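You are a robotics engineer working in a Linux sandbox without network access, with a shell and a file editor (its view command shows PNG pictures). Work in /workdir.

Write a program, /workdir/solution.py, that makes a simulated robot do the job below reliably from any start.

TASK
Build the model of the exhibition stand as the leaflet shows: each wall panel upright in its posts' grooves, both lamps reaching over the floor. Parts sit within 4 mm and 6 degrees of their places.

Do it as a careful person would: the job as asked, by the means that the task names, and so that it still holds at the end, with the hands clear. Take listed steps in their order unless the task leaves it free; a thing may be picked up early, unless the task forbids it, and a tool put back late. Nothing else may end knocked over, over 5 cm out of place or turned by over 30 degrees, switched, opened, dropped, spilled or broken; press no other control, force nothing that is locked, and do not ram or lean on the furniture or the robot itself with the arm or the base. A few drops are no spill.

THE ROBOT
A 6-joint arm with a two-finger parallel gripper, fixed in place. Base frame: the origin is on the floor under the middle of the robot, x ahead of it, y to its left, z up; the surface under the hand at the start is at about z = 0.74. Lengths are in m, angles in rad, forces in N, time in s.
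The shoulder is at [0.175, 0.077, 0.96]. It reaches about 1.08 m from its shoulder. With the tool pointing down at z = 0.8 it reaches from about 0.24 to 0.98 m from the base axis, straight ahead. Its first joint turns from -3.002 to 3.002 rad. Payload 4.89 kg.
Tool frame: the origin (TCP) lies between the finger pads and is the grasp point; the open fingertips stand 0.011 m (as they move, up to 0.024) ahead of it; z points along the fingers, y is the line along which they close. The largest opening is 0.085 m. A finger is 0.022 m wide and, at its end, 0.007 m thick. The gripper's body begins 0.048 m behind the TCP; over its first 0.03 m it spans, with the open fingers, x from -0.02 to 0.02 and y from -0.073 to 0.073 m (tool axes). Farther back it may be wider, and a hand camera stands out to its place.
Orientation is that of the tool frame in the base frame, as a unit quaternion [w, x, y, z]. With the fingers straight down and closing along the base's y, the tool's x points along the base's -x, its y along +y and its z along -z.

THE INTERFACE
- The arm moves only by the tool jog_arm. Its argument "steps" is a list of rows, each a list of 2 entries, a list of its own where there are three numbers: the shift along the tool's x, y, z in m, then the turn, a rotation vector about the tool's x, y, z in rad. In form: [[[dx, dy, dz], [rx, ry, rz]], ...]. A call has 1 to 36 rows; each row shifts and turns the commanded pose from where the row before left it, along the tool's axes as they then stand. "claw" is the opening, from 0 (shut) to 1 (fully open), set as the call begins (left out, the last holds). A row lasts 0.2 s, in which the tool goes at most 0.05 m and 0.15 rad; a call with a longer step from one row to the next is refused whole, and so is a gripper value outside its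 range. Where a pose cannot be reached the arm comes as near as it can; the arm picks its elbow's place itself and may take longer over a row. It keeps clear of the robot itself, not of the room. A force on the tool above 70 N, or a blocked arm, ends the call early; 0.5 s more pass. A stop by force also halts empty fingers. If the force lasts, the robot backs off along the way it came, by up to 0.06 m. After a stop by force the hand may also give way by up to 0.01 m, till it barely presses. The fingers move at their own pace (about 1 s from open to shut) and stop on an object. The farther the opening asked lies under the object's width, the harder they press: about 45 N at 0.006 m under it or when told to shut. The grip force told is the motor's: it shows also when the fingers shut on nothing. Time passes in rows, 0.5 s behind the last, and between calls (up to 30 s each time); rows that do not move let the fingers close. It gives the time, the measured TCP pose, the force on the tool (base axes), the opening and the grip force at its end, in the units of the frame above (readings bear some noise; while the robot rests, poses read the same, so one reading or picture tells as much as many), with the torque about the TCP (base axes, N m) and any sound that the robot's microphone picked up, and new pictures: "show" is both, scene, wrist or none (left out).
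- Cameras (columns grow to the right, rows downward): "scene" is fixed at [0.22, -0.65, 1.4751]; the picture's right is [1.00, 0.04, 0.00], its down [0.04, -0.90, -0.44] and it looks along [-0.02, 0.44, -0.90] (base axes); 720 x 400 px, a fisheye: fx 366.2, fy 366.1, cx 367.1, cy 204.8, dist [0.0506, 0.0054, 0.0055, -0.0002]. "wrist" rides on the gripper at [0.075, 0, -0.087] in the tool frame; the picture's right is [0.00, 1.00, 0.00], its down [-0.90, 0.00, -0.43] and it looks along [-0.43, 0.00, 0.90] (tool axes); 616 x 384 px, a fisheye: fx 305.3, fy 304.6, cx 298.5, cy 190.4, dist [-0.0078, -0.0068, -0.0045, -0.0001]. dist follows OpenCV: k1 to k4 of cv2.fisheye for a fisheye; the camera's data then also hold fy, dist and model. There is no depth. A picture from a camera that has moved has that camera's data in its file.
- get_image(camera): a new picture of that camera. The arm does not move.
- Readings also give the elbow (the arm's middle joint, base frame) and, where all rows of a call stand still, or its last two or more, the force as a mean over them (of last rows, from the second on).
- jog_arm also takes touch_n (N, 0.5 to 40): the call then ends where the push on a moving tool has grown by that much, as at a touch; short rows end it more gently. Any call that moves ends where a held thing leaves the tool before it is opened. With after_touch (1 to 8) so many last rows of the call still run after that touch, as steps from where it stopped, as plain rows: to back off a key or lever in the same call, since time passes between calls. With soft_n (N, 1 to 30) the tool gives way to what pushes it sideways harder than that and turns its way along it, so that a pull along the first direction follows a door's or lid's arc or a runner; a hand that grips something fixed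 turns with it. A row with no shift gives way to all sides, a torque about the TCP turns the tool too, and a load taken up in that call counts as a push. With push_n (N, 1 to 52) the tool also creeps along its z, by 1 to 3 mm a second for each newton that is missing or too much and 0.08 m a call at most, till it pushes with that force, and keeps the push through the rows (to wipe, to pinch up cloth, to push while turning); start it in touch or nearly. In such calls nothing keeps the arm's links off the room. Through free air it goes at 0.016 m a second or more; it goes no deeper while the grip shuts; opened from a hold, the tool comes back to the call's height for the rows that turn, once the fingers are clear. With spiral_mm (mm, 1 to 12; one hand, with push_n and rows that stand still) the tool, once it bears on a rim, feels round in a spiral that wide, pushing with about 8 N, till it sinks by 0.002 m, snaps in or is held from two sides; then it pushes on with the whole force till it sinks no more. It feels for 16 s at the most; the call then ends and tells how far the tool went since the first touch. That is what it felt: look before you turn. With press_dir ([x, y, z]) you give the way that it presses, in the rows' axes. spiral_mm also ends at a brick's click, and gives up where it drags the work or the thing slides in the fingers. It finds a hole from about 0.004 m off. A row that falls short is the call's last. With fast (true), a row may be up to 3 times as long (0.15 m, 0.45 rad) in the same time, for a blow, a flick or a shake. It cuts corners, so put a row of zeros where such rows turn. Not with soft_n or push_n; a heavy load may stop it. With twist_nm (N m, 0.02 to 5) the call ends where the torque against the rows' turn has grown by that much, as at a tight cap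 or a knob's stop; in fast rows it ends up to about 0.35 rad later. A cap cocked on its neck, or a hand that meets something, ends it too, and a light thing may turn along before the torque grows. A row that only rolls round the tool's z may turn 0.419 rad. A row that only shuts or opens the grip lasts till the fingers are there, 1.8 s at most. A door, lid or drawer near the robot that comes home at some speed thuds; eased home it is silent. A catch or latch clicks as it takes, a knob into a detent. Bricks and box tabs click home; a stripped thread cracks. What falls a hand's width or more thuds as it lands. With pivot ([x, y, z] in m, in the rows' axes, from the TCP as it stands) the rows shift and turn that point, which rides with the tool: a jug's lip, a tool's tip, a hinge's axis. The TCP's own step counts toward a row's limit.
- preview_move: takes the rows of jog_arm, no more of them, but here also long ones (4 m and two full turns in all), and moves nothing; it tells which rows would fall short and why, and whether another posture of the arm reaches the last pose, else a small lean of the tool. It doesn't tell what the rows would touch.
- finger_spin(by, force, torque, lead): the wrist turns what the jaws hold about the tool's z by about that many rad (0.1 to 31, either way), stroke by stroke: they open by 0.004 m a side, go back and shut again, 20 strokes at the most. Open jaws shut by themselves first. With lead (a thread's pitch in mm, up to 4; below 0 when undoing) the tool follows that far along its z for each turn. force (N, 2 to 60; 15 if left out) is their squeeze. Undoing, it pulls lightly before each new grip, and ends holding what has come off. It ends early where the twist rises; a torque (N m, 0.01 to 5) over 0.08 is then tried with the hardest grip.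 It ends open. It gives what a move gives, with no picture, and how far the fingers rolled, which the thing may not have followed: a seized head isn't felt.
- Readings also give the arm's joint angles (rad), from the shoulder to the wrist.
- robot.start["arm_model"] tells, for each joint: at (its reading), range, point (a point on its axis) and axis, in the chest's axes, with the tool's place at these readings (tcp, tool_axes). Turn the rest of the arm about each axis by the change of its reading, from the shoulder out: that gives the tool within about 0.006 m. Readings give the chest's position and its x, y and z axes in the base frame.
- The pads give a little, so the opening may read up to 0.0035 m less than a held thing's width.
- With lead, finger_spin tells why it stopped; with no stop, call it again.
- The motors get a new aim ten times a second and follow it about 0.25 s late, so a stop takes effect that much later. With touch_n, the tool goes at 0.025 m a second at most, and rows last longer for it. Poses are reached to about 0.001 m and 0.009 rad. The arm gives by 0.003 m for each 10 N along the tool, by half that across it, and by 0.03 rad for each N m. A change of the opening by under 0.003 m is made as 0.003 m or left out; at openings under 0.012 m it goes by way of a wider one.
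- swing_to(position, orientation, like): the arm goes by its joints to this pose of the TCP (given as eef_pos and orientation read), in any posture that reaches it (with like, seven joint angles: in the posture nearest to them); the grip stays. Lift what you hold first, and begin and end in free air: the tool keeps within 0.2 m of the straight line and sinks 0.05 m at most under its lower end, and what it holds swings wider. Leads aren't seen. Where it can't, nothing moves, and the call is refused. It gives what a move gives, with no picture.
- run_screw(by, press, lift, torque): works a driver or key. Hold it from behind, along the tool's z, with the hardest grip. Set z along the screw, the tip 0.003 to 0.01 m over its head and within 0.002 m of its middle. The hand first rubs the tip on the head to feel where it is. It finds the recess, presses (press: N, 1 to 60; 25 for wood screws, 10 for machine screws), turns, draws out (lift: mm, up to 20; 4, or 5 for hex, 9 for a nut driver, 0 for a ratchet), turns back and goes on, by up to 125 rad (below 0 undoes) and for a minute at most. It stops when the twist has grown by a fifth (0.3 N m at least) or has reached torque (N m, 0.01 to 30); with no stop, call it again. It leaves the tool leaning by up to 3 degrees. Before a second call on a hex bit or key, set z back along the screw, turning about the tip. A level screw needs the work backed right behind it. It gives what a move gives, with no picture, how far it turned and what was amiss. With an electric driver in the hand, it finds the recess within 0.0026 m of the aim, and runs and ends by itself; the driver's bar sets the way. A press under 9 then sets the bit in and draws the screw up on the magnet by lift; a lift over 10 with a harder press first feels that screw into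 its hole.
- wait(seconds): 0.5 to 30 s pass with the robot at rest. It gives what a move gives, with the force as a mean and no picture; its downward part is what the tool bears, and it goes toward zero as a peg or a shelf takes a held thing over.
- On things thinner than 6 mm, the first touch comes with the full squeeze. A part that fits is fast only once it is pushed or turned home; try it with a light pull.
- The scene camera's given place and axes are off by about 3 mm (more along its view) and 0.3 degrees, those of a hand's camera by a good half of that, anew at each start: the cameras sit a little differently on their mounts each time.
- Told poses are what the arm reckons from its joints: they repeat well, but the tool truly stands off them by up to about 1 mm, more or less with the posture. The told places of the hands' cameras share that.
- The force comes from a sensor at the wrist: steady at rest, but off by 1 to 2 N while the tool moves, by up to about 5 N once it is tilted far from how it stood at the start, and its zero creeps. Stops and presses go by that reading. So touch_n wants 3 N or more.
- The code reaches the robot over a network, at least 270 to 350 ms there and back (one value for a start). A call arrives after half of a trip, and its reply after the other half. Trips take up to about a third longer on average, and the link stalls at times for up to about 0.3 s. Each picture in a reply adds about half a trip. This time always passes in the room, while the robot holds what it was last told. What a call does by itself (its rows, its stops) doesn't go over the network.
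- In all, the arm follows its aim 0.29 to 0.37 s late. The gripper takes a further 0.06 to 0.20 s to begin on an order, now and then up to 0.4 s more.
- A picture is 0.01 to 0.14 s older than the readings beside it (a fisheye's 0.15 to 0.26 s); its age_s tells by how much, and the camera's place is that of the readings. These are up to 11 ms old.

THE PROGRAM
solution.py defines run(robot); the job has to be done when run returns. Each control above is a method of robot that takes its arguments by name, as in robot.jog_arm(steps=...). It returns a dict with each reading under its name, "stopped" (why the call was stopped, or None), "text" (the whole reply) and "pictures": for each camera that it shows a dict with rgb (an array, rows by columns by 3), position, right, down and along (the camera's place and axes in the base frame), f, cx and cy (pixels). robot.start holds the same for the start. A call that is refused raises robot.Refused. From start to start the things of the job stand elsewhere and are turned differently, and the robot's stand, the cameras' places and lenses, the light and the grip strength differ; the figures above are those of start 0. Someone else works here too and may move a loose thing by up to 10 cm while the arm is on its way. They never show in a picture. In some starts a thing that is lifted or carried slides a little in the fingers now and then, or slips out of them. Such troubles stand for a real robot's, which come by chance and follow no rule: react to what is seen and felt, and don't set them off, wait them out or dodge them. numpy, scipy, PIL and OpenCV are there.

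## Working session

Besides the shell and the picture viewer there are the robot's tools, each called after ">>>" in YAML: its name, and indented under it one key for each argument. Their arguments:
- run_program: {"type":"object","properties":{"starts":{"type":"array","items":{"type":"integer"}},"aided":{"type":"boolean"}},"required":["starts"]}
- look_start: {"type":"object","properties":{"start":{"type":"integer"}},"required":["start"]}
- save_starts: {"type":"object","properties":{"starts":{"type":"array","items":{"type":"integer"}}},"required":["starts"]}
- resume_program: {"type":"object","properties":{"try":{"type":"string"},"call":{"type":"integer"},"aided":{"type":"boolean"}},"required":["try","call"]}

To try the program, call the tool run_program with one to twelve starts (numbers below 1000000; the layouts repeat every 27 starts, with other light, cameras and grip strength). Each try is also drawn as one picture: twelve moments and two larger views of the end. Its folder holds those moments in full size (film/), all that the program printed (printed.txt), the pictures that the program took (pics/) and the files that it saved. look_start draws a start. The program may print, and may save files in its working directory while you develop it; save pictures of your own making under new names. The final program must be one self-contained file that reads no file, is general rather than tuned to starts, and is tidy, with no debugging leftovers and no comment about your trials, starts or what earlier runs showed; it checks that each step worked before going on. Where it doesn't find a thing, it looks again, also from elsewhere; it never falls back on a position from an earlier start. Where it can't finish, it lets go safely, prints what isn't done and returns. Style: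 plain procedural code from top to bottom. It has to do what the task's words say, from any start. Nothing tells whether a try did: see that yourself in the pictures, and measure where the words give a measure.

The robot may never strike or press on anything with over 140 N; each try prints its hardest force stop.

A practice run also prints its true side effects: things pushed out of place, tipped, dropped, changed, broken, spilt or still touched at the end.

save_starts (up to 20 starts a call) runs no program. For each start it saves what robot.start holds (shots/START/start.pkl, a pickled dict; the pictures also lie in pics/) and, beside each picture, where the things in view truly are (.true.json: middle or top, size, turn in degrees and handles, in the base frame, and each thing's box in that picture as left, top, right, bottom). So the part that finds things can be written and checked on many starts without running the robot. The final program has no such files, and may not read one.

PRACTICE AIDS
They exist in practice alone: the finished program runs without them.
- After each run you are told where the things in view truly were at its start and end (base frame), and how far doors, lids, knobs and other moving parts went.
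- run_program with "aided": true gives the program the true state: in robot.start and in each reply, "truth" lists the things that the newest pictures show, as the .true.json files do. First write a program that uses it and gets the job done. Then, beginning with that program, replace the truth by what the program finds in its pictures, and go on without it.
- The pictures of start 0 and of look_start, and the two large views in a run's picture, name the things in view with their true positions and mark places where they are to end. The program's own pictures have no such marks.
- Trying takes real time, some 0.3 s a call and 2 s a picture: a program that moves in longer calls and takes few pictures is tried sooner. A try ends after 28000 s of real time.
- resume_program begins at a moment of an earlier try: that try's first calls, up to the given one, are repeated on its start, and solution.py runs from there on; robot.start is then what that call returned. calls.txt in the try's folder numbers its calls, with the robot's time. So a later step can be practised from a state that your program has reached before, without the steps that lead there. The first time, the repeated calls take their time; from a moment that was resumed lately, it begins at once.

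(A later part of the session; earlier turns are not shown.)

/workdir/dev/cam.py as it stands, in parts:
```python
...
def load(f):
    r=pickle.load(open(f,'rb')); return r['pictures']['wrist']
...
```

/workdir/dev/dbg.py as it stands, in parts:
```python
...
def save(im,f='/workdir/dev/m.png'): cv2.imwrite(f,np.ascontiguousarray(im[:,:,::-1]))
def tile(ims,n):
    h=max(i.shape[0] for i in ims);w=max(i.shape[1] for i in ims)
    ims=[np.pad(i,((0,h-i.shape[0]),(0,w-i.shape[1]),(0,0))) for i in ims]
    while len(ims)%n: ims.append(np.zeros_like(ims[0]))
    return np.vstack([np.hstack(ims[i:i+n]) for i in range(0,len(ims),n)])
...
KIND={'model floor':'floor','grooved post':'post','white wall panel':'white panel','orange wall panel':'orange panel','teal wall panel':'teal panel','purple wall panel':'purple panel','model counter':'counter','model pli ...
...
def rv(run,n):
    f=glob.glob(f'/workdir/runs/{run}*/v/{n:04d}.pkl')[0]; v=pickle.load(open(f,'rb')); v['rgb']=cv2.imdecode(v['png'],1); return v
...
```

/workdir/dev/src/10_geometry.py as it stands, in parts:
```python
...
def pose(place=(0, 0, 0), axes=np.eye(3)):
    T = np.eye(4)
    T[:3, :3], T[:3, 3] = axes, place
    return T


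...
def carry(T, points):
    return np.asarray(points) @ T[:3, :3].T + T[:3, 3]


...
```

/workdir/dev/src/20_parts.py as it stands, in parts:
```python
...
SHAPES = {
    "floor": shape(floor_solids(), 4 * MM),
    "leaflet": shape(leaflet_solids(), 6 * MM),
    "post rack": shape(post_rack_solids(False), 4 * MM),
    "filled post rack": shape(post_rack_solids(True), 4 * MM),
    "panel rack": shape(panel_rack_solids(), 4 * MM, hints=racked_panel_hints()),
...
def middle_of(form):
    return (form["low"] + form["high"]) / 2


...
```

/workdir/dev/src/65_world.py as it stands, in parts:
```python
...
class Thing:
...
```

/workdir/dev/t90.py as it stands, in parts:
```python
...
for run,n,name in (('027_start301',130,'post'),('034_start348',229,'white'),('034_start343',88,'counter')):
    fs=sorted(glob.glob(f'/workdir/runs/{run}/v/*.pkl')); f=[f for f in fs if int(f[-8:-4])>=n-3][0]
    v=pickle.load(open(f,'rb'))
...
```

```bash
cd /workdir/runs; for f in 035*/log.txt; do echo "== $f"; grep -E "DROP|FOUND|RECOVERED|GIVEN|TROUBLE in do|SET_DOWN|STOPPED|plan " $f | cut -c1-250; done
```

```text
== 035_start350/log.txt
[19]   plan plinth 0.0 [-0.    0.   43.87] [  0. 180.   0.] 0.04
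[34]   plan tower 1.5 [ 0.    0.   67.51] [127.28 127.28  -0.  ] 0.046
[50]   plan table 0.1 [-0.   -0.   58.95] [-127.28  127.28    0.  ] 0.052
[56] DROP table 14 26 [541.8 540.  948. ] yaw -19.4 tilt [0.1 0. ]
[58]   TROUBLE in do_next the table slipped out of the fingers
[69]   TROUBLE in do_next the table is not to be seen
[80]   FOUND table [484.3 951.4 737.3] yaw -49.6 tilt [34.6 34.5] truth [([0.498, 0.577, 0.784], -121.0, 86)] mid [0.502, 0.969, 0.752]
[80]   TROUBLE in do_next there is no way to bring the table to its place
[80]   TROUBLE in do_next there is no way to bring the table to its place
[80] GIVEN UP ('table', 15, 56) ['the table slipped out of the fingers', None, 'the table is not to be seen', None, 'there is no way to bring the table to its place', 'there is no way to bring the table to its place']
[81]   plan counter 0.2 [ 0.   -0.   58.47] [-180.    0.    0.] 0.046
[87] DROP counter 23 30 [447.  557.3 957.2] yaw 135.0 tilt [ 0.2 -0. ]
[89]   TROUBLE in do_next the counter slipped out of the fingers
[92]   FOUND counter [449.9 559.  778.9] yaw 136.2 tilt [-39.6 -41.3] truth [([0.431, 0.54, 0.781], 136.0, 87)] mid [0.432, 0.54, 0.78]
[93]   plan counter 5.2 [ -0.   -13.6   58.85] [-90.73 -90.73 -52.38] 0.082
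[98]   SET_DOWN counter [689.6 201.5 740.1] yaw 18.9 tilt [0. 0.]
[108]   plan counter 0.2 [-0.    0.   58.47] [  0. 180.   0.] 0.046
[124] RECOVERED counter dropped at 87 calls 37
[125]   plan post 2.2 [ -0.    -0.27 145.08] [-124.72  124.72    5.45] 0.033
[144]   plan post 0.0 [ -0.   -0.  145.1] [-127.28  127.28    0.  ] 0.033
[150] DROP post 5 22 [704.6 518.7 921.2] yaw -45.0 tilt [-0.1  0.1]
[152]   TROUBLE in do_next the post slipped out of the fingers
[155]   FOUND post [585.9 630.  775.9] yaw -132.4 tilt [ 42.2 -38.7] truth [([0.642, 0.578, 0.778], 135.0, 91)] mid [0.643, 0.578, 0.778]
[156]   plan post 1.7 [ -0.   -0.  145.1] [-127.28  127.28    0.  ] 0.033
[161]   SET_DOWN post [629.6 357.5 740.1] yaw -75.5 tilt [0. 0.]
[171]   plan post 7.0 [ -0.  -22.1 103. ] [-69.28 -69.28 -69.28] 0.033
[176]   SET_DOWN post [629.6 213.5 740.1] yaw 32.3 tilt [0. 0.]
[186]   plan post 0.1 [ -0.    0.  145.1] [  0. 180.   0.] 0.033
[190]   FOUND post [629.6 212.2 739.4] yaw 119.7 tilt [0.1 0.1] truth [([0.63, 0.213, 0.817], -60.0, 180)] mid [0.63, 0.212, 0.816]
[194]   FOUND post [629.8 212.7 739. ] yaw 120.1 tilt [0. 0.] truth [([0.63, 0.213, 0.817], -60.0, 180)] mid [0.63, 0.213, 0.816]
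[194]   TROUBLE in do_next the post was not where it had been
[195]   plan post 0.1 [ -0.    0.  145.1] [  0. 180.   0.] 0.033
[199]   FOUND post [629.7 212.4 739.3] yaw 29.9 tilt [0.1 0. ] truth [([0.63, 0.213, 0.817], -60.0, 180)] mid [0.63, 0.212, 0.816]
[215] RECOVERED post dropped at 150 calls 65
[216]   plan post 0.1 [ -0.    0.  145.1] [  0. 180.   0.] 0.033
[233]   plan post 0.2 [ -0.    0.  145.1] [  0. 180.   0.] 0.033
[239] DROP post 18 33 [635.9 484.8 957. ] yaw -12.4 tilt [0.2 0.1]
[241]   TROUBLE in do_next the post slipped out of the fingers
[244]   FOUND post [639.5 483.9 769.2] yaw -4.1 tilt [-1.4  0.6] truth [([0.462, 0.735, 0.823], -45.0, 180)] mid [0.638, 0.485, 0.846]
[245]   plan post 1.4 [ -0.    0.  145.1] [  0. 180.   0.] 0.023
[261] RECOVERED post dropped at 239 calls 22
[262]   plan post 0.1 [ -0.   -0.  145.1] [-127.28  127.28    0.  ] 0.033
[268] DROP post 9 27 [667.5 485.6 968.9] yaw -45.3 tilt [0.1 0. ]
[270]   TROUBLE in do_next the post slipped out of the fingers
[273]   FOUND post [759.4 682.3 741.1] yaw 153.7 tilt [25.8 49.7] truth [([0.575, 0.559, 0.777], 134.0, 91), ([0.462, 0.735, 0.823], -45.0, 180)] mid [0.794, 0.749, 0.757]
[273]   TROUBLE in do_next there is no way to bring the post to its place
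[273]   TROUBLE in do_next there is no way to bring the post to its place
[273] GIVEN UP ('post', 9, 268) ['the post slipped out of the fingers', None, None, 'there is no way to bring the post to its place', 'there is no way to bring the post to its place']
[274]   plan post 0.1 [ -0.    0.  145.1] [  0. 180.   0.] 0.033
[291]   plan teal panel 1.6 [ -0.53   0.   105.99] [  0. 165.   0.] 0.021
[297] DROP teal panel 6 14 [219.5 884.1 901.9] yaw 134.8 tilt [1.4 1.4]
[299]   TROUBLE in do_next the teal panel slipped out of the fingers
[310]   TROUBLE in do_next the teal panel is not to be seen
[321]   TROUBLE in do_next the teal panel is not to be seen
[332]   TROUBLE in do_next the teal panel is not to be seen
[332] GIVEN UP ('teal panel', 7, 297) ['the teal panel slipped out of the fingers', None, 'the teal panel is not to be seen', 'the teal panel is not to be seen', 'the teal panel is not to be seen']
[333]   plan white panel 0.3 [ -0.     0.   106.07] [  0. 180.   0.] 0.021
[339] DROP white panel 10 19 [172.1 799.  961.8] yaw 134.9 tilt [1.1 1.5]
[341]   TROUBLE in do_next the white panel slipped out of the fingers
[344]   FOUND white panel [266.7 713.3 770.6] yaw -111.1 tilt [ 53.5 -20.6] truth [([0.322, 0.692, 0.769], 69.0, 90)] mid [0.323, 0.692, 0.771]
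[344]   TROUBLE in do_next there is no way to bring the white panel to its place
[344]   TROUBLE in do_next there is no way to bring the white panel to its place
[344] GIVEN UP ('white panel', 6, 339) ['the white panel slipped out of the fingers', None, None, 'there is no way to bring the white panel to its place', 'there is no way to bring the white panel to its place']
[345]   plan orange panel 0.3 [ -0.     0.   106.07] [  0. 180.   0.] 0.021
[364]   plan purple panel 9.7 [ 60.97   0.   105.79] [173.87  -0.    46.59] 0.021
[368]   TROUBLE in do_next the fingers met something on their way to the purple panel
[371]   FOUND purple panel [261.6 925.9 742.5] yaw 135.3 tilt [3.  3.3] truth [([0.264, 0.929, 0.804], -45.0, 4)] mid [0.265, 0.929, 0.802]
[372]   plan purple panel 3.3 [ -1.24   0.   105.65] [  0. 143.   0.] 0.021
[391]   plan lamp 2.0 [-0.   -0.   33.84] [-127.28  127.28    0.  ] 0.04
[398] DROP lamp 10 31 [746.3 490.3 939.1] yaw 156.3 tilt [-0.3  0.1]
[400]   TROUBLE in do_next the lamp slipped out of the fingers
[403]   FOUND lamp [892.  488.5 739.9] yaw -134.8 tilt [-0. -0.] truth [([0.556, 0.404, 0.751], 146.0, 0), ([0.881, 0.499, 0.751], -135.0, 0)] mid [0.881, 0.499, 0.751]
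[404]   plan lamp 7.1 [19.29 -0.   30.64] [-177.27    0.     31.26] 0.04
[409]   SET_DOWN lamp [737.6 189.5 740.1] yaw -156.0 tilt [0. 0.]
[419]   plan lamp 1.9 [-0.   -0.   33.84] [-127.28  127.28    0.  ] 0.04
[435] RECOVERED lamp dropped at 398 calls 37
[436]   plan lamp 2.0 [-0.   -0.   33.84] [-127.28  127.28    0.  ] 0.04
[442] DROP lamp 7 32 [547.4 390.7 939.4] yaw 146.2 tilt [-0.1  0.1]
[444]   TROUBLE in do_next the lamp slipped out of the fingers
[447]   FOUND lamp [463.  426.8 761.9] yaw -92.4 tilt [0.  1.7] truth [([0.478, 0.426, 0.751], -92.0, 180)] mid [0.478, 0.426, 0.751]
[448]   plan lamp 10.8 [23.42  0.   -6.91] [  0. -30.   0.] 0.04
[453]   SET_DOWN lamp [709.5 241.8 751.2] yaw -134.0 tilt [-41.2  39.8]
[464]   plan lamp 6.3 [27.94 -0.   27.44] [-166.3     0.     68.88] 0.04
[470]   SET_DOWN lamp [593.6 213.5 740.1] yaw -125.1 tilt [0. 0.]
[480]   plan lamp 1.8 [-0.   -0.   33.84] [-127.28  127.28    0.  ] 0.04
[494] RECOVERED lamp dropped at 442 calls 52
[495]   plan beam 1.1 [-60.     0.    32.16] [  0. 180.   0.] 0.028
[501] DROP beam 6 11 [303.8 506.8 913.2] yaw 132.4 tilt [ 0.1 -0.3]
[503]   TROUBLE in do_next the beam slipped out of the fingers
[506]   FOUND beam [317.8 503.6 739.8] yaw 131.2 tilt [ 0.  -0.1] truth [([0.318, 0.504, 0.751], -49.0, 0)] mid [0.318, 0.504, 0.751]
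[507]   plan beam 1.3 [60.   -0.   32.16] [-180.    0.    0.] 0.028
[526]   FOUND beam [364.8 571.7 889.1] yaw -44.7 tilt [0. 0.] truth [([0.365, 0.572, 0.901], 135.0, 5)] mid [0.365, 0.572, 0.9]
[526] RECOVERED beam dropped at 501 calls 25
== 035_start351/log.txt
[19]   plan plinth 0.1 [-0.   -0.   43.87] [-127.28  127.28    0.  ] 0.04
[26] DROP plinth 10 29 [ 407.9 -696.4  943.4] yaw 125.0 tilt [ 0.  -0.1]
[28]   TROUBLE in do_next the plinth slipped out of the fingers
[31]   FOUND plinth [ 292.7 -819.7  751.7] yaw -70.5 tilt [54.  19.2] truth [([0.316, -0.811, 0.751], 109.0, 90)] mid [0.317, -0.811, 0.752]
[32]   plan plinth 5.8 [ -0.   -21.13  43.66] [-80.18 -80.18 -61.52] 0.04
[37]   SET_DOWN plinth [716.5   7.4 740.9] yaw 161.7 tilt [0. 0.]
[48]   plan plinth 0.2 [-0.   -0.   43.87] [-127.28  127.28    0.  ] 0.04
[63] RECOVERED plinth dropped at 26 calls 37
[64]   plan tower 0.1 [-0.   -0.   67.51] [-127.28  127.28    0.  ] 0.046
[70] DROP tower 14 28 [ 256.6 -498.3  948.8] yaw 158.7 tilt [-0.2  0.1]
[72]   TROUBLE in do_next the tower slipped out of the fingers
[75]   FOUND tower [ 232.6 -434.7  754.2] yaw 71.4 tilt [-54.3  18.2] truth [([0.196, -0.423, 0.754], -16.0, 90)] mid [0.197, -0.423, 0.755]
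[76]   plan tower 6.1 [ -0.   -14.02  58.76] [-80.18 -80.18 -61.52] 0.036
[81]   SET_DOWN tower [716.5 103.4 740.9] yaw 172.9 tilt [0. 0.]
[92]   plan tower 0.2 [-0.   -0.   67.51] [-127.28  127.28    0.  ] 0.046
[107] RECOVERED tower dropped at 70 calls 37
[108]   plan table 0.2 [-0.    0.   58.95] [  0. 180.   0.] 0.052
[125]   plan counter 0.2 [ 0.   -0.   58.47] [-180.    0.    0.] 0.046
[142]   plan post 1.8 [  0.    0.  145.1] [127.28 127.28  -0.  ] 0.033
[148] DROP post 11 26 [ 377.  -600.   967.6] yaw 42.5 tilt [ 0.2 -0. ]
[150]   TROUBLE in do_next the post slipped out of the fingers
[153]   FOUND post [ 595.5 -805.7  748.7] yaw 51.5 tilt [-44.7  34.1] truth [([0.515, -0.563, 0.748], 68.0, 90)] mid [0.535, -0.76, 0.764]
[154]   plan lamp 1.1 [-0.   -2.92 33.58] [-122.05  122.05   10.68] 0.04
[159]   SET_DOWN lamp [  80.5 -568.6  740.9] yaw 165.7 tilt [0. 0.]
[170]   TROUBLE in do_next there is no way to bring the post to its place
[170]   TROUBLE in do_next there is no way to bring the post to its place
[170] GIVEN UP ('post', 13, 148) ['the post slipped out of the fingers', None, None, None, 'there is no way to bring the post to its place', 'there is no way to bring the post to its place']
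[171]   plan post 0.2 [ -0.   -0.  145.1] [-127.28  127.28    0.  ] 0.033
[191]   plan post 1.8 [  0.    0.  145.1] [127.28 127.28  -0.  ] 0.033
[208]   plan post 0.3 [ -0.    0.  145.1] [  0. 180.   0.] 0.033
[214] DROP post 7 30 [ 239.3 -562.6  971.9] yaw 45.4 tilt [-0. -0.]
[216]   TROUBLE in do_next the post slipped out of the fingers
[219]   FOUND post [ 200.  -533.3  749.3] yaw -133.8 tilt [-41.4  39.6] truth [([0.145, -0.479, 0.748], 40.0, 90), ([0.515, -0.563, 0.748], 68.0, 90)] mid [0.144, -0.48, 0.749]
[220]   plan post 8.5 [  0.   22.1 103. ] [ 69.28 -69.28  69.28] 0.033
[225]   SET_DOWN post [464.5 -64.6 740.9] yaw -24.6 tilt [0. 0.]
[238]   plan post 0.0 [ -0.    0.  145.1] [  0. 180.   0.] 0.033
[242]   FOUND post [465.1 -64.5 739.9] yaw 64.9 tilt [-0.   0.1] truth [([0.515, -0.563, 0.748], 68.0, 90)] mid [0.465, -0.064, 0.817]
[242]   TROUBLE in do_next the post was not where it had been
[243]   plan post 0.2 [ -0.    0.  145.1] [  0. 180.   0.] 0.033
[261] RECOVERED post dropped at 214 calls 47
[262]   plan post 0.3 [ -0.   -0.  145.1] [-127.28  127.28    0.  ] 0.033
[268] DROP post 14 38 [ 301.2 -539.7  970.2] yaw 82.9 tilt [-0.2 -0.1]
[270]   TROUBLE in do_next the post slipped out of the fingers
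[273]   FOUND post [ 490.3 -635.   747.2] yaw -22.3 tilt [21.8 53. ] truth [([0.399, -0.577, 0.77], -133.0, 107), ([0.515, -0.563, 0.748], 68.0, 90)] mid [0.52, -0.564, 0.747]
[273]   TROUBLE in do_next there is no way to bring the post to its place
[273]   TROUBLE in do_next there is no way to bring the post to its place
[273] GIVEN UP ('post', 9, 268) ['the post slipped out of the fingers', None, None, 'there is no way to bring the post to its place', 'there is no way to bring the post to its place']
[274]   plan post 0.3 [ -0.    0.  145.1] [  0. 180.   0.] 0.033
[293]   plan teal panel 0.8 [ -0.     0.   106.07] [  0. 180.   0.] 0.021
[311]   plan white panel 0.3 [ -0.     0.   106.07] [  0. 180.   0.] 0.021
[317] DROP white panel 33 35 [ 477.4 -447.1  961.6] yaw -133.7 tilt [-0.2 -0. ]
[319]   TROUBLE in do_next the white panel slipped out of the fingers
[322]   FOUND white panel [ 628.2 -478.5  745.3] yaw -127.3 tilt [ 45.3 -34.6] truth [([0.475, -0.465, 0.827], 42.0, 9)] mid [0.676, -0.515, 0.751]
[322]   TROUBLE in do_next there is no way to bring the white panel to its place
[322]   TROUBLE in do_next there is no way to bring the white panel to its place
[322] GIVEN UP ('white panel', 6, 317) ['the white panel slipped out of the fingers', None, None, 'there is no way to bring the white panel to its place', 'there is no way to bring the white panel to its place']
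[323]   plan orange panel 0.3 [ -0.     0.   106.07] [  0. 180.   0.] 0.021
[921]   plan purple panel 0.2 [-35.     0.   106.07] [  0. 180.   0.] 0.021
[942]   FOUND purple panel [ 513.6 -367.   785.9] yaw -45.3 tilt [38.7 39.7] truth [([0.554, -0.326, 0.77], 135.0, 75)] mid [0.554, -0.325, 0.771]
[942]   TROUBLE in do_next there is no way to bring the purple panel to its place
[942]   TROUBLE in do_next there is no way to bring the purple panel to its place
[942] GIVEN UP None [None, 'there is no way to bring the purple panel to its place', 'there is no way to bring the purple panel to its place']
[943]   plan lamp 1.8 [-0.   -0.   33.84] [-127.28  127.28    0.  ] 0.04
[949] DROP lamp 9 20 [  81.2 -568.   940.2] yaw 165.7 tilt [ 0.1 -0. ]
[951]   TROUBLE in do_next the lamp slipped out of the fingers
[954]   FOUND lamp [ 109.5 -574.   741. ] yaw 166.4 tilt [-0.  0.] truth [] mid [0.113, -0.56, 0.752]
[955]   plan lamp 2.0 [-0.   -0.   33.84] [-127.28  127.28    0.  ] 0.04
[970]   plan lamp 2.7 [-0.   -5.76 32.83] [-116.4   116.4    20.53] 0.04
[986] RECOVERED lamp dropped at 949 calls 37
[987]   plan beam 2.9 [60.   -0.   28.16] [-180.    0.    0.] 0.028
[993] DROP beam 20 36 [ 336.3 -387.8  952.8] yaw 148.5 tilt [-0.  0.]
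[995]   TROUBLE in do_next the beam slipped out of the fingers
[998]   FOUND beam [ 343.7 -333.4  773.7] yaw -69.3 tilt [53.6 20.3] truth [([0.353, -0.329, 0.774], 111.0, 90)] mid [0.354, -0.33, 0.774]
[998]   TROUBLE in do_next there is no way to bring the beam to its place
[998]   TROUBLE in do_next there is no way to bring the beam to its place
[998] GIVEN UP ('beam', 1, 993) ['the beam slipped out of the fingers', None, None, 'there is no way to bring the beam to its place', 'there is no way to bring the beam to its place']
== 035_start352/log.txt
[19]   plan lamp 6.9 [-0.   -2.92 33.58] [-122.05 -122.05  -10.68] 0.04
[25]   SET_DOWN lamp [668.3 143.7 740.3] yaw 171.8 tilt [0. 0.]
[36]   plan plinth 0.1 [-0.   -0.   43.87] [-127.28  127.28    0.  ] 0.04
[51]   plan tower 0.1 [-0.    0.   67.51] [  0. 180.   0.] 0.046
[68]   plan table 0.0 [-0.    0.   58.95] [  0. 180.   0.] 0.052
[74] DROP table 20 29 [516.3 529.8 956. ] yaw 36.5 tilt [-0.   0.1]
[76]   TROUBLE in do_next the table slipped out of the fingers
[87]   FOUND table [525.6 962.1 753.9] yaw -147.0 tilt [ 31.8 -47.2] truth [([0.543, 0.486, 0.784], -148.0, 86)] mid [0.542, 0.938, 0.757]
[87]   TROUBLE in do_next there is no way to bring the table to its place
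[87]   TROUBLE in do_next there is no way to bring the table to its place
[87] GIVEN UP ('table', 15, 74) [None, 'there is no way to bring the table to its place', 'there is no way to bring the table to its place']
[88]   plan counter 0.2 [ 0.   -0.   58.47] [-180.    0.    0.] 0.046
[94] DROP counter 9 28 [586.8 320.2 939.6] yaw -140.5 tilt [ 0. -0.]
[96]   TROUBLE in do_next the counter slipped out of the fingers
[107]   TROUBLE in do_next the counter is not to be seen
[118]   FOUND counter [668.5 148.9 756.8] yaw -157.9 tilt [ 21.4 -52.7] truth [([0.677, 0.126, 0.753], 21.0, 88)] mid [0.678, 0.124, 0.754]
[119]   plan counter 5.9 [ -0.   -13.6   54.85] [-90.73  90.73  52.38] 0.082
[125]   TROUBLE in do_next the fingers did not get the counter
[128]   FOUND counter [668.6 149.6 755.9] yaw -157.3 tilt [ 21.9 -52.5] truth [([0.678, 0.127, 0.753], 22.0, 88)] mid [0.679, 0.125, 0.753]
[129]   plan counter 7.0 [ -0.   -15.17  51.06] [-80.18 -80.18 -61.52] 0.082
[133]   FOUND counter [668.8 149.7 755.6] yaw -157.9 tilt [ 21.5 -52.8] truth [([0.678, 0.127, 0.753], 22.0, 88)] mid [0.679, 0.125, 0.753]
[139]   TROUBLE in do_next the fingers did not get the counter
[142]   FOUND counter [669.8 150.7 753. ] yaw -157.6 tilt [ 21.8 -53. ] truth [([0.678, 0.127, 0.753], 22.0, 88)] mid [0.68, 0.126, 0.752]
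[143]   plan counter 6.9 [ -0.  -11.1  62.1] [-100.84 -100.84  -41.77] 0.082
[147]   FOUND counter [670.  149.9 753.4] yaw -157.6 tilt [ 21.8 -52.9] truth [([0.678, 0.127, 0.753], 22.0, 88)] mid [0.68, 0.125, 0.752]
[153]   TROUBLE in do_next the fingers did not get the counter
[153] GIVEN UP ('counter', 14, 94) ['the counter slipped out of the fingers', None, 'the counter is not to be seen', None, 'the fingers did not get the counter', None, 'the fingers did not get the counter', None, 'the fingers did not get the counter'
[154]   plan post 1.8 [ -0.   -0.  145.1] [-127.28  127.28    0.  ] 0.033
[160] DROP post 18 24 [462.3 731.2 938.5] yaw -45.5 tilt [ 0.1 -0.3]
[162]   TROUBLE in do_next the post slipped out of the fingers
[165]   FOUND post [334.9 898.1 746.4] yaw 50.0 tilt [ 43.8 -36.9] truth [([0.393, 0.846, 0.748], -130.0, 90)] mid [0.394, 0.849, 0.747]
[165]   TROUBLE in do_next there is no way to bring the post to its place
[165]   TROUBLE in do_next there is no way to bring the post to its place
[165] GIVEN UP ('post', 13, 160) ['the post slipped out of the fingers', None, None, 'there is no way to bring the post to its place', 'there is no way to bring the post to its place']
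[166]   plan post 0.0 [ -0.   -0.  145.1] [-127.28  127.28    0.  ] 0.033
[182]   plan post 1.8 [ -0.   -0.  145.1] [-127.28  127.28    0.  ] 0.033
[201]   plan post 0.1 [ -0.    0.  145.1] [  0. 180.   0.] 0.033
[220]   plan post 0.1 [ -0.   -0.  145.1] [-127.28  127.28    0.  ] 0.033
[248]   plan post 0.1 [ -0.    0.  145.1] [  0. 180.   0.] 0.033
[254] DROP post 11 28 [680.4 383.3 970.8] yaw -30.0 tilt [-0.   0.2]
[256]   TROUBLE in do_next the post slipped out of the fingers
[259]   FOUND post [608.3 360.  748.9] yaw -77.1 tilt [-55.9 -12.8] truth [([0.534, 0.342, 0.748], -77.0, 90), ([0.393, 0.846, 0.748], -130.0, 90)] mid [0.533, 0.343, 0.749]
[260]   plan post 7.4 [  0.   22.1 103. ] [ 69.28 -69.28  69.28] 0.033
[265]   SET_DOWN post [536.3 287.7 740.3] yaw -147.2 tilt [0. 0.]
[276]   plan post 0.2 [ -0.   -0.  145.1] [-127.28  127.28    0.  ] 0.033
[294] RECOVERED post dropped at 254 calls 40
[295]   plan teal panel 0.7 [ -0.     0.   106.07] [  0. 180.   0.] 0.021
[314]   plan white panel 0.3 [ -0.     0.   106.07] [  0. 180.   0.] 0.021
[320] DROP white panel 7 33 [204.6 728.6 962.4] yaw 135.4 tilt [1.5 1.5]
[322]   TROUBLE in do_next the white panel slipped out of the fingers
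[333]   FOUND white panel [706.7 635.7 750.1] yaw -46.9 tilt [41.8 39.2] truth [([0.213, 0.725, 0.812], -46.0, 14)] mid [0.751, 0.677, 0.749]
[333]   TROUBLE in do_next there is no way to bring the white panel to its place
[333]   TROUBLE in do_next there is no way to bring the white panel to its place
[333] GIVEN UP ('white panel', 6, 320) ['the white panel slipped out of the fingers', None, None, 'there is no way to bring the white panel to its place', 'there is no way to bring the white panel to its place']
[334]   plan orange panel 0.3 [ -0.     0.   106.07] [  0. 180.   0.] 0.021
[352]   plan purple panel 0.3 [-35.18   0.   106.06] [  0. 175.   0.] 0.021
[372]   plan lamp 2.5 [-0.   -4.36 33.27] [-119.27  119.27   15.7 ] 0.04
[378] DROP lamp 12 20 [804.  548.2 965.2] yaw -39.9 tilt [0.5 0.4]
[380]   TROUBLE in do_next the lamp slipped out of the fingers
[383]   FOUND lamp [870.5 478.5 739.8] yaw 177.8 tilt [-0. -0.] truth [] mid [0.871, 0.493, 0.751]
[384]   plan lamp 2.2 [ 0.    4.36 33.27] [119.27 119.27 -15.7 ] 0.04
[389]   SET_DOWN lamp [560.3 287.7 740.3] yaw 118.5 tilt [0. 0.]
[399]   plan lamp 2.1 [-0.   -0.   33.84] [-127.28  127.28    0.  ] 0.04
[414] RECOVERED lamp dropped at 378 calls 36
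[414]   TROUBLE in do_next there is no way to bring the lamp to its place
[414]   TROUBLE in do_next there is no way to bring the lamp to its place
[414] GIVEN UP None ['there is no way to bring the lamp to its place', 'there is no way to bring the lamp to its place']
[415]   plan beam 1.1 [-60.     0.    32.16] [  0. 180.   0.] 0.028
[421] DROP beam 30 33 [444.6 484.9 956.1] yaw -23.3 tilt [0.2 0.2]
[423]   TROUBLE in do_next the beam slipped out of the fingers
[426]   FOUND beam [419.7 451.2 768.2] yaw -18.6 tilt [16.5 53.5] truth [([0.423, 0.461, 0.771], 161.0, 103)] mid [0.423, 0.461, 0.771]
[426]   TROUBLE in do_next there is no way to bring the beam to its place
[426]   TROUBLE in do_next there is no way to bring the beam to its place
[426] GIVEN UP ('beam', 1, 421) ['the beam slipped out of the fingers', None, None, 'there is no way to bring the beam to its place', 'there is no way to bring the beam to its place']
== 035_start353/log.txt
[19]   plan lamp 9.3 [22.42 -0.   29.18] [-173.87    0.     46.59] 0.04
[25]   SET_DOWN lamp [708.2 156.6 739.9] yaw -167.9 tilt [0. 0.]
[37]   plan beam 1.0 [-60.     0.    32.16] [  0. 180.   0.] 0.028
[43]   SET_DOWN beam [768.2 228.6 739.9] yaw -15.1 tilt [0. 0.]
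[63]   FOUND floor [518.1 608.9 739.9] yaw -51.1 tilt [0. 0.] truth [([0.519, 0.609, 0.754], -51.0, 0)] mid [0.518, 0.609, 0.754]
[64]   plan plinth 0.5 [-0.    0.   57.87] [  0. 180.   0.] 0.04
[82]   plan tower 0.0 [-0.    0.   67.51] [  0. 180.   0.] 0.046
[98]   plan table 0.1 [-0.    0.   58.95] [  0. 180.   0.] 0.052
[104] DROP table 18 23 [462.6 622.8 957.6] yaw 39.0 tilt [ 0.1 -0.1]
[106]   TROUBLE in do_next the table slipped out of the fingers
[109]   FOUND table [464.  625.8 774.1] yaw 172.9 tilt [ -4.8 -55.9] truth [([0.463, 0.598, 0.781], 179.0, 79)] mid [0.462, 0.598, 0.78]
[110]   plan table 3.2 [ -0.   -18.15  64.48] [-90.73  90.73  52.38] 0.052
[114]   FOUND table [463.7 625.8 774.5] yaw 173.3 tilt [ -4.4 -56. ] truth [([0.463, 0.598, 0.781], 179.0, 79)] mid [0.461, 0.597, 0.78]
[230]   TROUBLE in do_next the table does not go in
[230]   SET_DOWN table [464.9 625.7 773.3] yaw 173.2 tilt [ -4.5 -55.9]
[244]   FOUND table [463.5 625.9 774.5] yaw 175.6 tilt [ -2.2 -56.1] truth [([0.464, 0.598, 0.781], -177.0, 80)] mid [0.462, 0.597, 0.78]
[245]   plan table 4.2 [ -0.   -10.48  72.15] [-110.4   110.4    29.58] 0.052
[266] RECOVERED table dropped at 104 calls 162
[267]   plan counter 0.2 [-0.    0.   58.47] [  0. 180.   0.] 0.046
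[290]   plan post 2.7 [ -0.    -0.54 145.05] [-122.05  122.05   10.68] 0.033
[306]   plan post 0.4 [ -0.    -0.54 145.05] [-122.05  122.05   10.68] 0.033
[312] DROP post 4 22 [807.3 485.  891.8] yaw -44.9 tilt [-0.1  0.1]
[314]   TROUBLE in do_next the post slipped out of the fingers
[317]   FOUND post [829.  453.9 748.7] yaw -5.2 tilt [ -5.1 -57.1] truth [([0.823, 0.377, 0.748], 175.0, 90)] mid [0.822, 0.377, 0.749]
[318]   plan post 6.6 [  0.   22.1 130. ] [ 69.28 -69.28  69.28] 0.033
[323]   SET_DOWN post [408.2 468.6 739.9] yaw -142.8 tilt [0. 0.]
[333]   plan post 0.4 [ -0.    -0.27 145.08] [-124.72  124.72    5.45] 0.033
[337]   FOUND post [406.9 469.1 739.8] yaw -50.9 tilt [-0. -0.] truth [] mid [0.407, 0.469, 0.817]
[337]   TROUBLE in do_next the post was not where it had been
[338]   plan post 0.4 [ -0.27   0.   145.08] [  0. 175.   0.] 0.033
[356] RECOVERED post dropped at 312 calls 44
[357]   plan post 1.7 [ -0.   -0.  145.1] [-127.28  127.28    0.  ] 0.033
[363] DROP post 11 20 [676.8 567.2 928.5] yaw -48.1 tilt [0.2 0.3]
[365]   TROUBLE in do_next the post slipped out of the fingers
[368]   FOUND post [675.2 573.3 767.4] yaw -52.2 tilt [-0.1  0.1] truth [] mid [0.675, 0.573, 0.844]
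[369]   plan post 0.1 [ -0.    0.  145.1] [  0. 180.   0.] 0.033
[386]   plan post 0.2 [ -0.    0.  145.1] [  0. 180.   0.] 0.033
[406] RECOVERED post dropped at 363 calls 43
[407]   plan post 0.1 [ -0.   -0.  145.1] [-127.28  127.28    0.  ] 0.033
[413] DROP post 14 26 [554.5 603.5 951.4] yaw -48.9 tilt [0.1 0.3]
[415]   TROUBLE in do_next the post slipped out of the fingers
[418]   FOUND post [431.4 733.9 774.3] yaw 40.7 tilt [ 37.4 -43.4] truth [([0.482, 0.675, 0.776], 40.0, 90)] mid [0.482, 0.676, 0.775]
[419]   plan post 7.7 [  0.    21.34 147.72] [ 80.18 -80.18  61.52] 0.033
[423]   FOUND post [431.  733.7 775.4] yaw 40.8 tilt [ 37.5 -43.4] truth [([0.482, 0.675, 0.776], 40.0, 90)] mid [0.481, 0.675, 0.776]
[428]   SET_DOWN post [336.2 528.6 739.9] yaw 43.3 tilt [0. 0.]
[440]   plan post 0.0 [ -0.    0.  145.1] [  0. 180.   0.] 0.033
[458] RECOVERED post dropped at 413 calls 45
[459]   plan post 0.1 [ -0.    0.  145.1] [  0. 180.   0.] 0.033
[478]   plan teal panel 2.5 [ -0.71   0.   105.94] [  0. 160.   0.] 0.021
[496]   plan white panel 1.4 [-0.36  0.   88.03] [  0. 170.   0.] 0.021
[514]   plan orange panel 0.7 [-0.    0.   88.07] [  0. 180.   0.] 0.021
[520] DROP orange panel 14 32 [369.  775.  961.8] yaw 94.5 tilt [1.4 0.8]
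[522]   TROUBLE in do_next the orange panel slipped out of the fingers
[533]   FOUND orange panel [418.5 235.2 768. ] yaw 65.7 tilt [ 3.1 -2.3] truth [([0.212, 0.32, 0.001], -24.0, 90)] mid [0.422, 0.233, 0.828]
[534]   plan orange panel 0.7 [-0.    0.   88.07] [  0. 180.   0.] 0.021
[546]   FOUND orange panel [119.2 352.3 812. ] yaw -56.3 tilt [23.3 52.3] truth [([0.212, 0.32, 0.001], -24.0, 90)] mid [0.144, 0.407, 0.809]
[546]   TROUBLE in do_next the orange panel was not where it had been
[547]   plan orange panel 0.9 [ -3.9    0.   118.55] [  0. 165.   0.] 0.021
[561]   TROUBLE in do_next the orange panel is not to be seen
[574]   FOUND orange panel [414.3 237.7 768.1] yaw 65.8 tilt [ 2.9 -1.9] truth [([0.212, 0.32, 0.001], -24.0, 90)] mid [0.417, 0.236, 0.828]
[575]   plan orange panel 0.7 [-0.    0.   88.07] [  0. 180.   0.] 0.021
[587]   TROUBLE in do_next the orange panel is not to be seen
[598]   FOUND orange panel [372.1 163.6 794.4] yaw 157.4 tilt [23.7 52.2] truth [([0.212, 0.32, 0.001], -24.0, 90)] mid [0.397, 0.218, 0.794]
[598]   TROUBLE in do_next there is no way to bring the orange panel to its place
[598]   TROUBLE in do_next there is no way to bring the orange panel to its place
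[598] GIVEN UP ('orange panel', 5, 520) ['the orange panel slipped out of the fingers', None, None, 'the orange panel was not where it had been', 'the orange panel is not to be seen', None, 'the orange panel is not to be seen', None, 'there is no way
[599]   plan purple panel 1.7 [-35.71   0.   105.94] [  0. 160.   0.] 0.021
[618]   plan lamp 2.1 [-0.   -1.47 33.78] [-124.72  124.72    5.45] 0.04
[624] DROP lamp 15 25 [721.4 366.6 955.5] yaw -124.1 tilt [ 0.6 -0.3]
[626]   TROUBLE in do_next the lamp slipped out of the fingers
[629]   FOUND lamp [668.3 295.5 740.5] yaw -165.1 tilt [-0.  0.] truth [] mid [0.665, 0.31, 0.751]
[630]   plan lamp 2.2 [-0.   -1.47 33.78] [-124.72  124.72    5.45] 0.04
[645]   plan lamp 3.4 [-0.   -0.   33.84] [-127.28  127.28    0.  ] 0.04
[660] RECOVERED lamp dropped at 624 calls 36
[661]   plan beam 1.0 [-60.     0.    32.16] [  0. 180.   0.] 0.028
[665]   FOUND beam [766.4 224.2 739.9] yaw -13.1 tilt [ 0. -0.] truth [([0.767, 0.223, 0.751], 167.0, 0)] mid [0.766, 0.224, 0.751]
[665]   TROUBLE in do_next the beam was not where it had been
[666]   plan beam 0.9 [-60.     0.    32.16] [  0. 180.   0.] 0.028
[682]   FOUND beam [446.4 551.1 888.9] yaw 128.9 tilt [0. 0.] truth [([0.448, 0.552, 0.9], -51.0, 0)] mid [0.446, 0.551, 0.9]
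```

```bash
cd /workdir/dev; cat > t91.py <<'E'
from dbg import *
cases=[('035_start350',59),('035_start350',271),('035_start350',300),('035_start350',342),('035_start351',151),('035_start351',271),('035_start351',320),('035_start351',996),('035_start352',77),('035_start352',163),('035_start352',323),('035_start352',424)]
ims=[]
for run,n in cases:
    fs=[f for f in sorted(glob.glob(f'/workdir/runs/{run}/v/*.pkl')) if int(f[-8:-4])>=n][:1]
    for f in fs:
        v=rv(run,int(f[-8:-4])); im=(255*(v['rgb']/255)**0.8).astype(np.uint8).copy(); cv2.putText(im,f'{run[-3:]}:{n}',(5,20),0,0.7,(255,0,0),2); ims.append(im)
save(tile(ims,3))
E
python3 t91.py
```

```text
(no output)
```

View /workdir/dev/m.png

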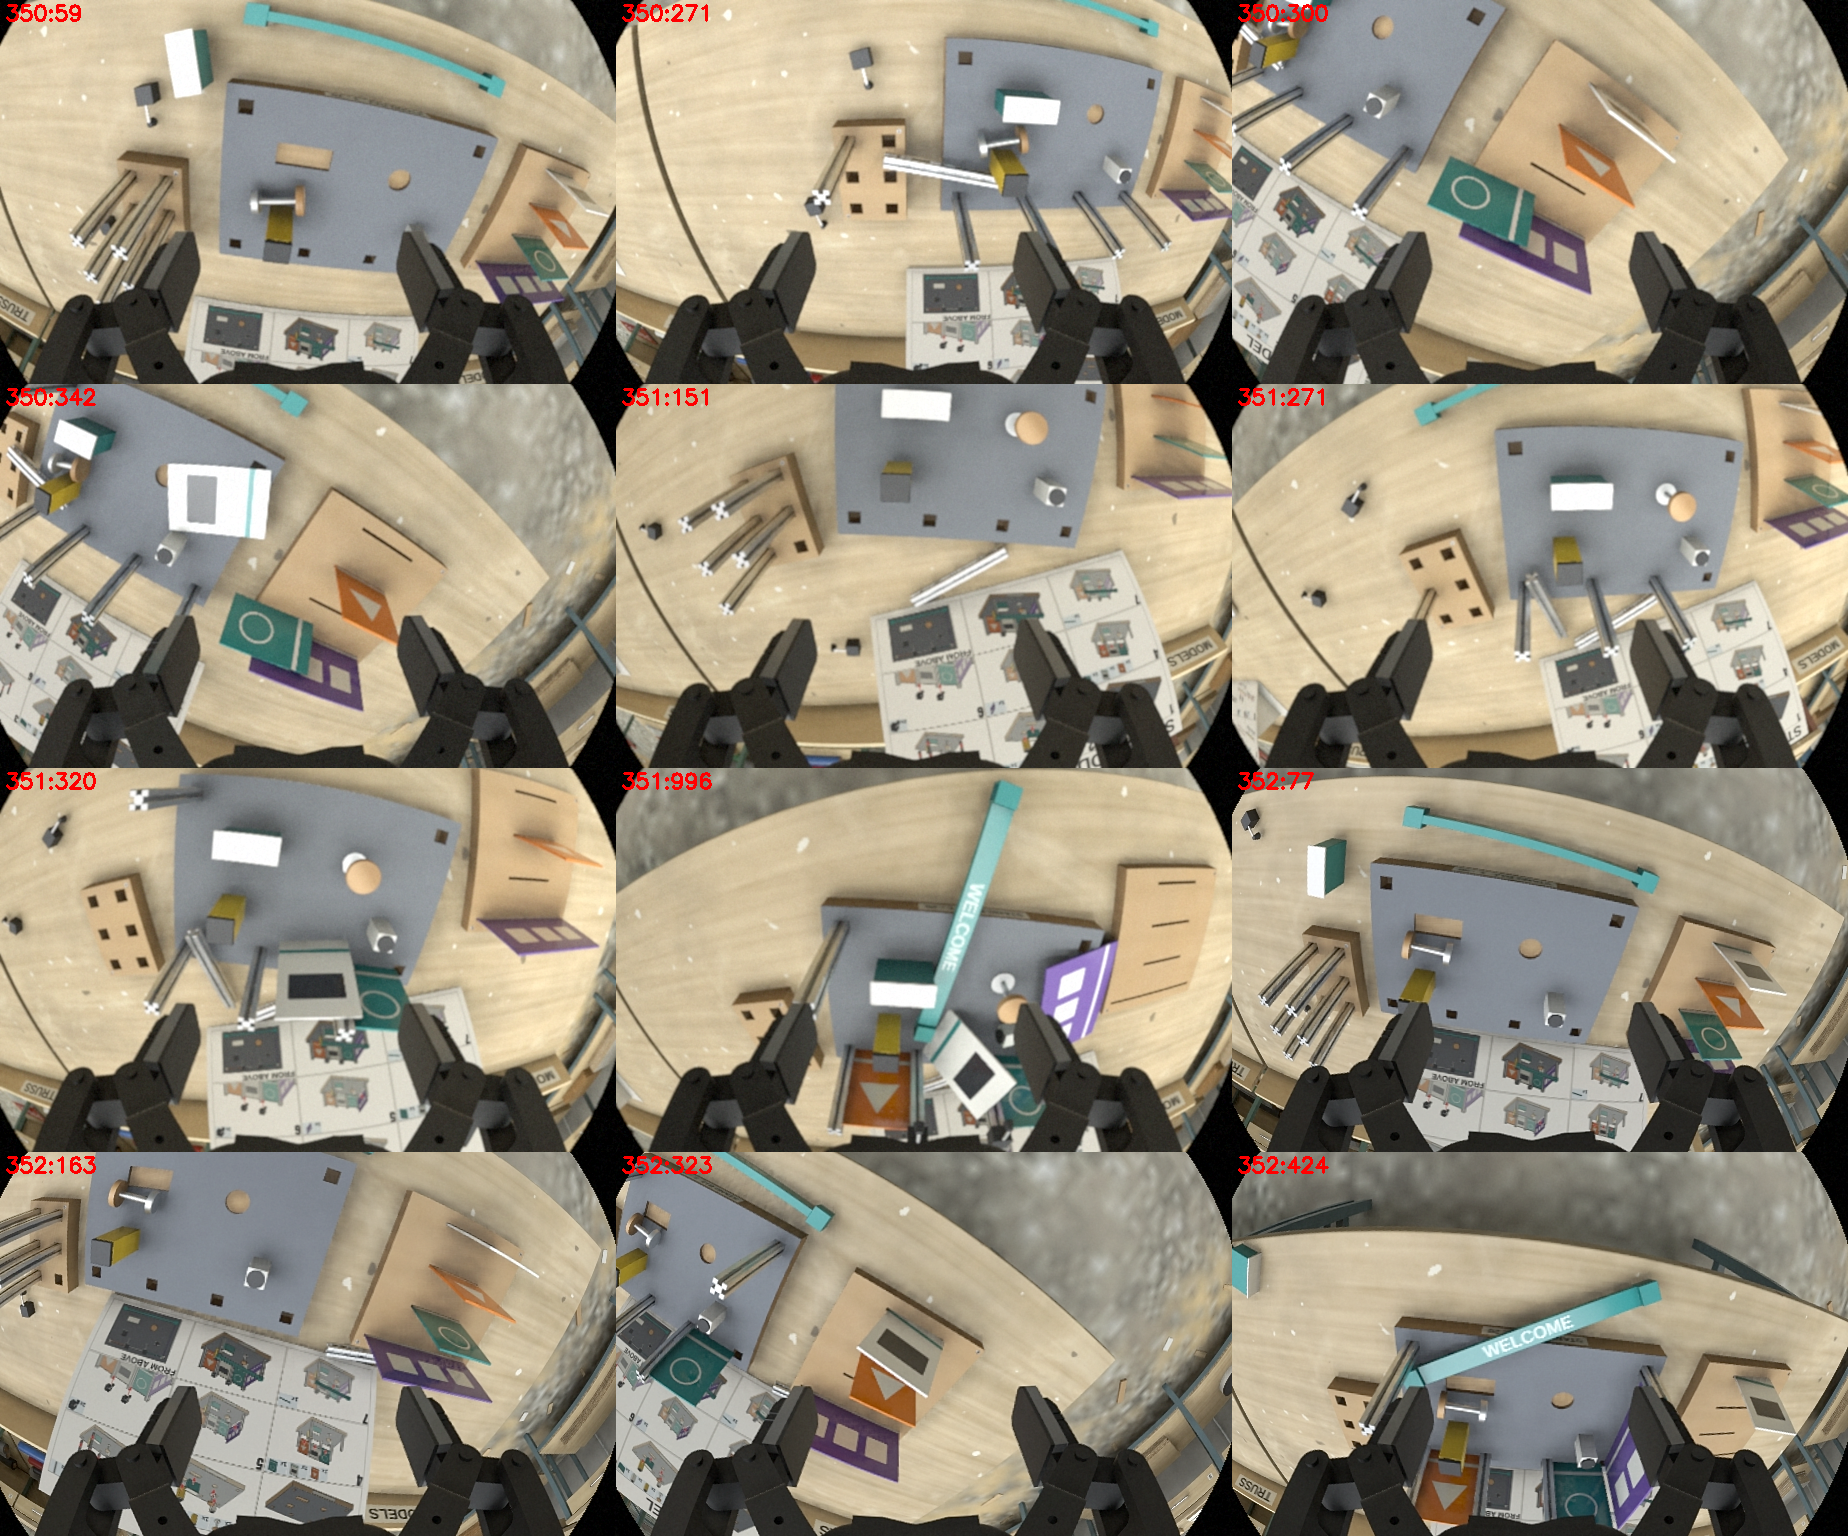

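```bash
cd /workdir/dev; sed -n 80,200p dbg.py; cat > drops.py <<'E'
from dbg import *
import re
def drops(pat='035*'):
    """(run, call, kind, views, job, part, truth) for every first find_again after a drop / slip"""
    for d in sorted(glob.glob(f'/workdir/runs/{pat}')):
        run=d.split('/')[-1]; L=open(d+'/log.txt').read()
        for m in re.finditer(r'\[(\d+)\]   TROUBLE in do_next the ([a-z ]+) slipped out',L):
            n,kind=int(m.group(1)),m.group(2)
            ns=[int(f[-8:-4]) for f in sorted(glob.glob(d+'/v/*.pkl'))]
            mine=[k for k in ns if n<k<=n+3]
            if not mine: continue
            views=[rv(run,k) for k in mine]
            c=pickle.load(open(f'{d}/c/{n:04d}.pkl','rb')); job=SimpleNamespace(**c)
            job.things=[Thing(*t) for t in c['things']]; job.floor=job.things[c['floor']]
            part=[t for t in job.things if t.doubtful and t.kind==kind][0]
            tr={}
            for k in [k for k in ns if n<k<=n+11]:
                for t in rv(run,k)['truth'] or []:
                    if KIND.get(t['name'])==kind and k<=n+3+8*(not tr):
                        c0=np.array(t['centre'])
                        if all(np.linalg.norm(carry(o.pose,middle_of(SHAPES[kind]))-c0)>0.012 for o in job.things if o is not part and o.kind==kind): tr=t
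                if tr: break
            yield run,n,kind,views,job,part,tr
if __name__=='__main__':
    for run,n,kind,views,job,part,tr in drops(sys.argv[1] if len(sys.argv)>1 else '035*'):
        print(run,n,kind,len(views),part.pose[:2,3].round(3),tr and (tr['centre'],tr['yaw'],tr['tilt'],tr['foot_top_z']))
E
OMP_NUM_THREADS=1 python3 drops.py '03[45]*'
```

```text
        if best and best[0]<0.012:
            v['rgb']=cv2.imdecode(v['png'],1); v['name']=f.split('/')[-3]+':'+f[-8:-4]
            yield v,best[1],best[2],[(SHAPES[k]['solids'],T) for k,T,h in v['things'] if T is not best[2]]
def face_tones(v,form,T,others):
    faces,colours=form['faces'][:1500],form['colours'][:1500]
    points,normals=carry(T,faces[:,0]),faces[:,1]@T[:3,:3].T
    kinds=np.char.add(colours.astype(str),np.where(normals[:,2]>0.4,' top',' side'))
    sight,pixels=points-v['eye'][:3,3],project(v,points)
    shown=in_picture(v,pixels)&((unit(sight)*normals).sum(1)<-0.25)
    shown&=first_hits(v,unit(sight),[(form['solids'],T),*others])>np.linalg.norm(sight,axis=1)
    t=tones(sample(v['rgb'],pixels)*v['gain'])
    return {k:(int((shown&(kinds==k)).sum()),np.median(t[shown&(kinds==k)],0)-tones(np.multiply(PALETTE[k.split()[0]],1 if k.endswith('top') else SHADE))) for k in sorted(set(kinds[shown]))}
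def load_job(run,n=None):
    f=sorted(glob.glob(f'/workdir/runs/{run}*/c/*.pkl'))[0] if n is None else glob.glob(f'/workdir/runs/{run}*/c/{n:04d}.pkl')[0]
    d=pickle.load(open(f,'rb')); job=SimpleNamespace(**d); job.things=[Thing(*t) for t in d['things']]; job.floor=job.things[d['floor']]; return job
def survey_job(run):
    """the job as after the calibration, with the bench views"""
    import os
    cache=f'/workdir/dev/cache/{run}.pkl'
    if not os.path.exists(cache):
        fs=sorted(glob.glob(f'/workdir/runs/{run}*/v/*.pkl')); V=[]
        cs=sorted(glob.glob(f'/workdir/runs/{run}*/c/*.pkl'))
        for f in fs:
            v=pickle.load(open(f,'rb'))
            if not v['things']: continue
            if len(v['things'])>1: things=v['things']; break
            V.append(v)
        for v in V: v['rgb']=cv2.imdecode(v['png'],1)
        floor,_=calibrate(V,V[-1]['things'][0][1])
        if cs: job=load_job(run); things=[(t.kind,t.pose) for t in job.things]; arm=job.arm
        else: things=[t[:2] for t in things]; arm=load_job('022_start218').arm
        for v in V: v.pop('slopes',0); v.pop('rgb')
        os.makedirs('/workdir/dev/cache',exist_ok=True); pickle.dump((V[:8],floor,things,arm),open(cache,'wb'))
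    V,floor,things,arm=pickle.load(open(cache,'rb'))
    for v in V: v['rgb']=cv2.imdecode(v['png'],1)
    job=SimpleNamespace(arm=arm,level=floor[2,3],held=None,floor=Thing('floor',floor),true=[Thing(*t) for t in things],chance=np.random.default_rng(0))
    job.things=[job.floor]; set_floor(job,floor); job.gain=np.median([bench_gain(v['rgb']) for v in V],axis=0)
    for v in V: v['gain']=job.gain
    return job,V
RUNS=[r.split('/')[-1] for r in sorted(glob.glob('/workdir/runs/019_*')+glob.glob('/workdir/runs/020_*')+glob.glob('/workdir/runs/022_*'))]
034_start343 83 counter 3 [0.57  0.458] ([0.546, 0.42, 0.781], -15.0, 88, [0.766, 0.796])
034_start348 225 white panel 3 [0.336 0.754] ([0.187, 0.821, 0.763], -135.0, 90, [0.762, 0.765])
035_start350 58 table 3 [0.477 0.588] ([0.498, 0.577, 0.784], -121.0, 86, [0.76, 0.807])
035_start350 89 counter 3 [0.447 0.557] ([0.431, 0.54, 0.781], 136.0, 87, [0.766, 0.796])
035_start350 152 post 3 [0.704 0.519] ([0.642, 0.578, 0.778], 135.0, 91, [0.768, 0.787])
035_start350 241 post 3 [0.631 0.512] ([0.636, 0.485, 0.847], -4.0, 0, [0.77, 0.924])
035_start350 270 post 3 [0.605 0.536] ([0.575, 0.559, 0.777], 134.0, 91, [0.768, 0.786])
035_start350 299 teal panel 3 [0.253 0.87 ] ([0.306, 0.869, 0.803], -131.0, 90, [0.762, 0.843])
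035_start350 341 white panel 3 [0.249 0.794] ([0.322, 0.692, 0.769], 69.0, 90, [0.768, 0.771])
035_start350 400 lamp 3 [0.725 0.517] ([0.881, 0.499, 0.751], -135.0, 0, [0.74, 0.762])
035_start350 444 lamp 3 [0.548 0.391] ([0.478, 0.426, 0.751], -92.0, 180, [0.74, 0.762])
035_start350 503 beam 3 [0.304 0.507] ([0.318, 0.504, 0.751], -49.0, 0, [0.74, 0.762])
035_start351 28 plinth 3 [ 0.439 -0.65 ] ([0.316, -0.811, 0.751], 109.0, 90, [0.74, 0.762])
035_start351 72 tower 3 [ 0.288 -0.496] ([0.196, -0.423, 0.754], -16.0, 90, [0.74, 0.768])
035_start351 150 post 3 [ 0.441 -0.562] ([0.515, -0.563, 0.748], 68.0, 90, [0.74, 0.756])
035_start351 216 post 3 [ 0.238 -0.562] ([0.515, -0.563, 0.748], 68.0, 90, [0.74, 0.756])
035_start351 270 post 3 [ 0.335 -0.512] ([0.515, -0.563, 0.748], 68.0, 90, [0.74, 0.756])
035_start351 319 white panel 3 [ 0.46  -0.474] ([0.475, -0.465, 0.827], 42.0, 9, [0.768, 0.887])
035_start351 951 lamp 3 [ 0.156 -0.575] {}
035_start351 995 beam 3 [ 0.344 -0.398] ([0.353, -0.329, 0.774], 111.0, 90, [0.755, 0.792])
035_start352 76 table 3 [0.447 0.563] ([0.543, 0.486, 0.784], -148.0, 86, [0.759, 0.809])
035_start352 96 counter 3 [0.58  0.346] ([0.677, 0.126, 0.753], 21.0, 88, [0.738, 0.768])
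035_start352 162 post 3 [0.462 0.732] ([0.393, 0.846, 0.748], -130.0, 90, [0.74, 0.756])
035_start352 256 post 3 [0.655 0.385] ([0.534, 0.342, 0.748], -77.0, 90, [0.74, 0.756])
035_start352 322 white panel 3 [0.204 0.728] ([0.213, 0.725, 0.812], -46.0, 14, [0.744, 0.879])
035_start352 380 lamp 3 [0.742 0.593] {}
035_start352 423 beam 3 [0.433 0.48 ] ([0.423, 0.461, 0.771], 161.0, 103, [0.74, 0.802])
035_start353 106 table 3 [0.463 0.622] ([0.463, 0.598, 0.781], 179.0, 79, [0.754, 0.808])
035_start353 314 post 3 [0.808 0.485] ([0.823, 0.377, 0.748], 175.0, 90, [0.74, 0.756])
035_start353 365 post 3 [0.632 0.619] ([0.676, 0.573, 0.845], -51.0, 0, [0.768, 0.922])
035_start353 415 post 3 [0.483 0.627] ([0.482, 0.675, 0.776], 40.0, 90, [0.768, 0.784])
035_start353 522 orange panel 3 [0.402 0.76 ] ([0.212, 0.32, 0.001], -24.0, 90, [0.0, 0.003])
035_start353 626 lamp 3 [0.706 0.44 ] {}
```

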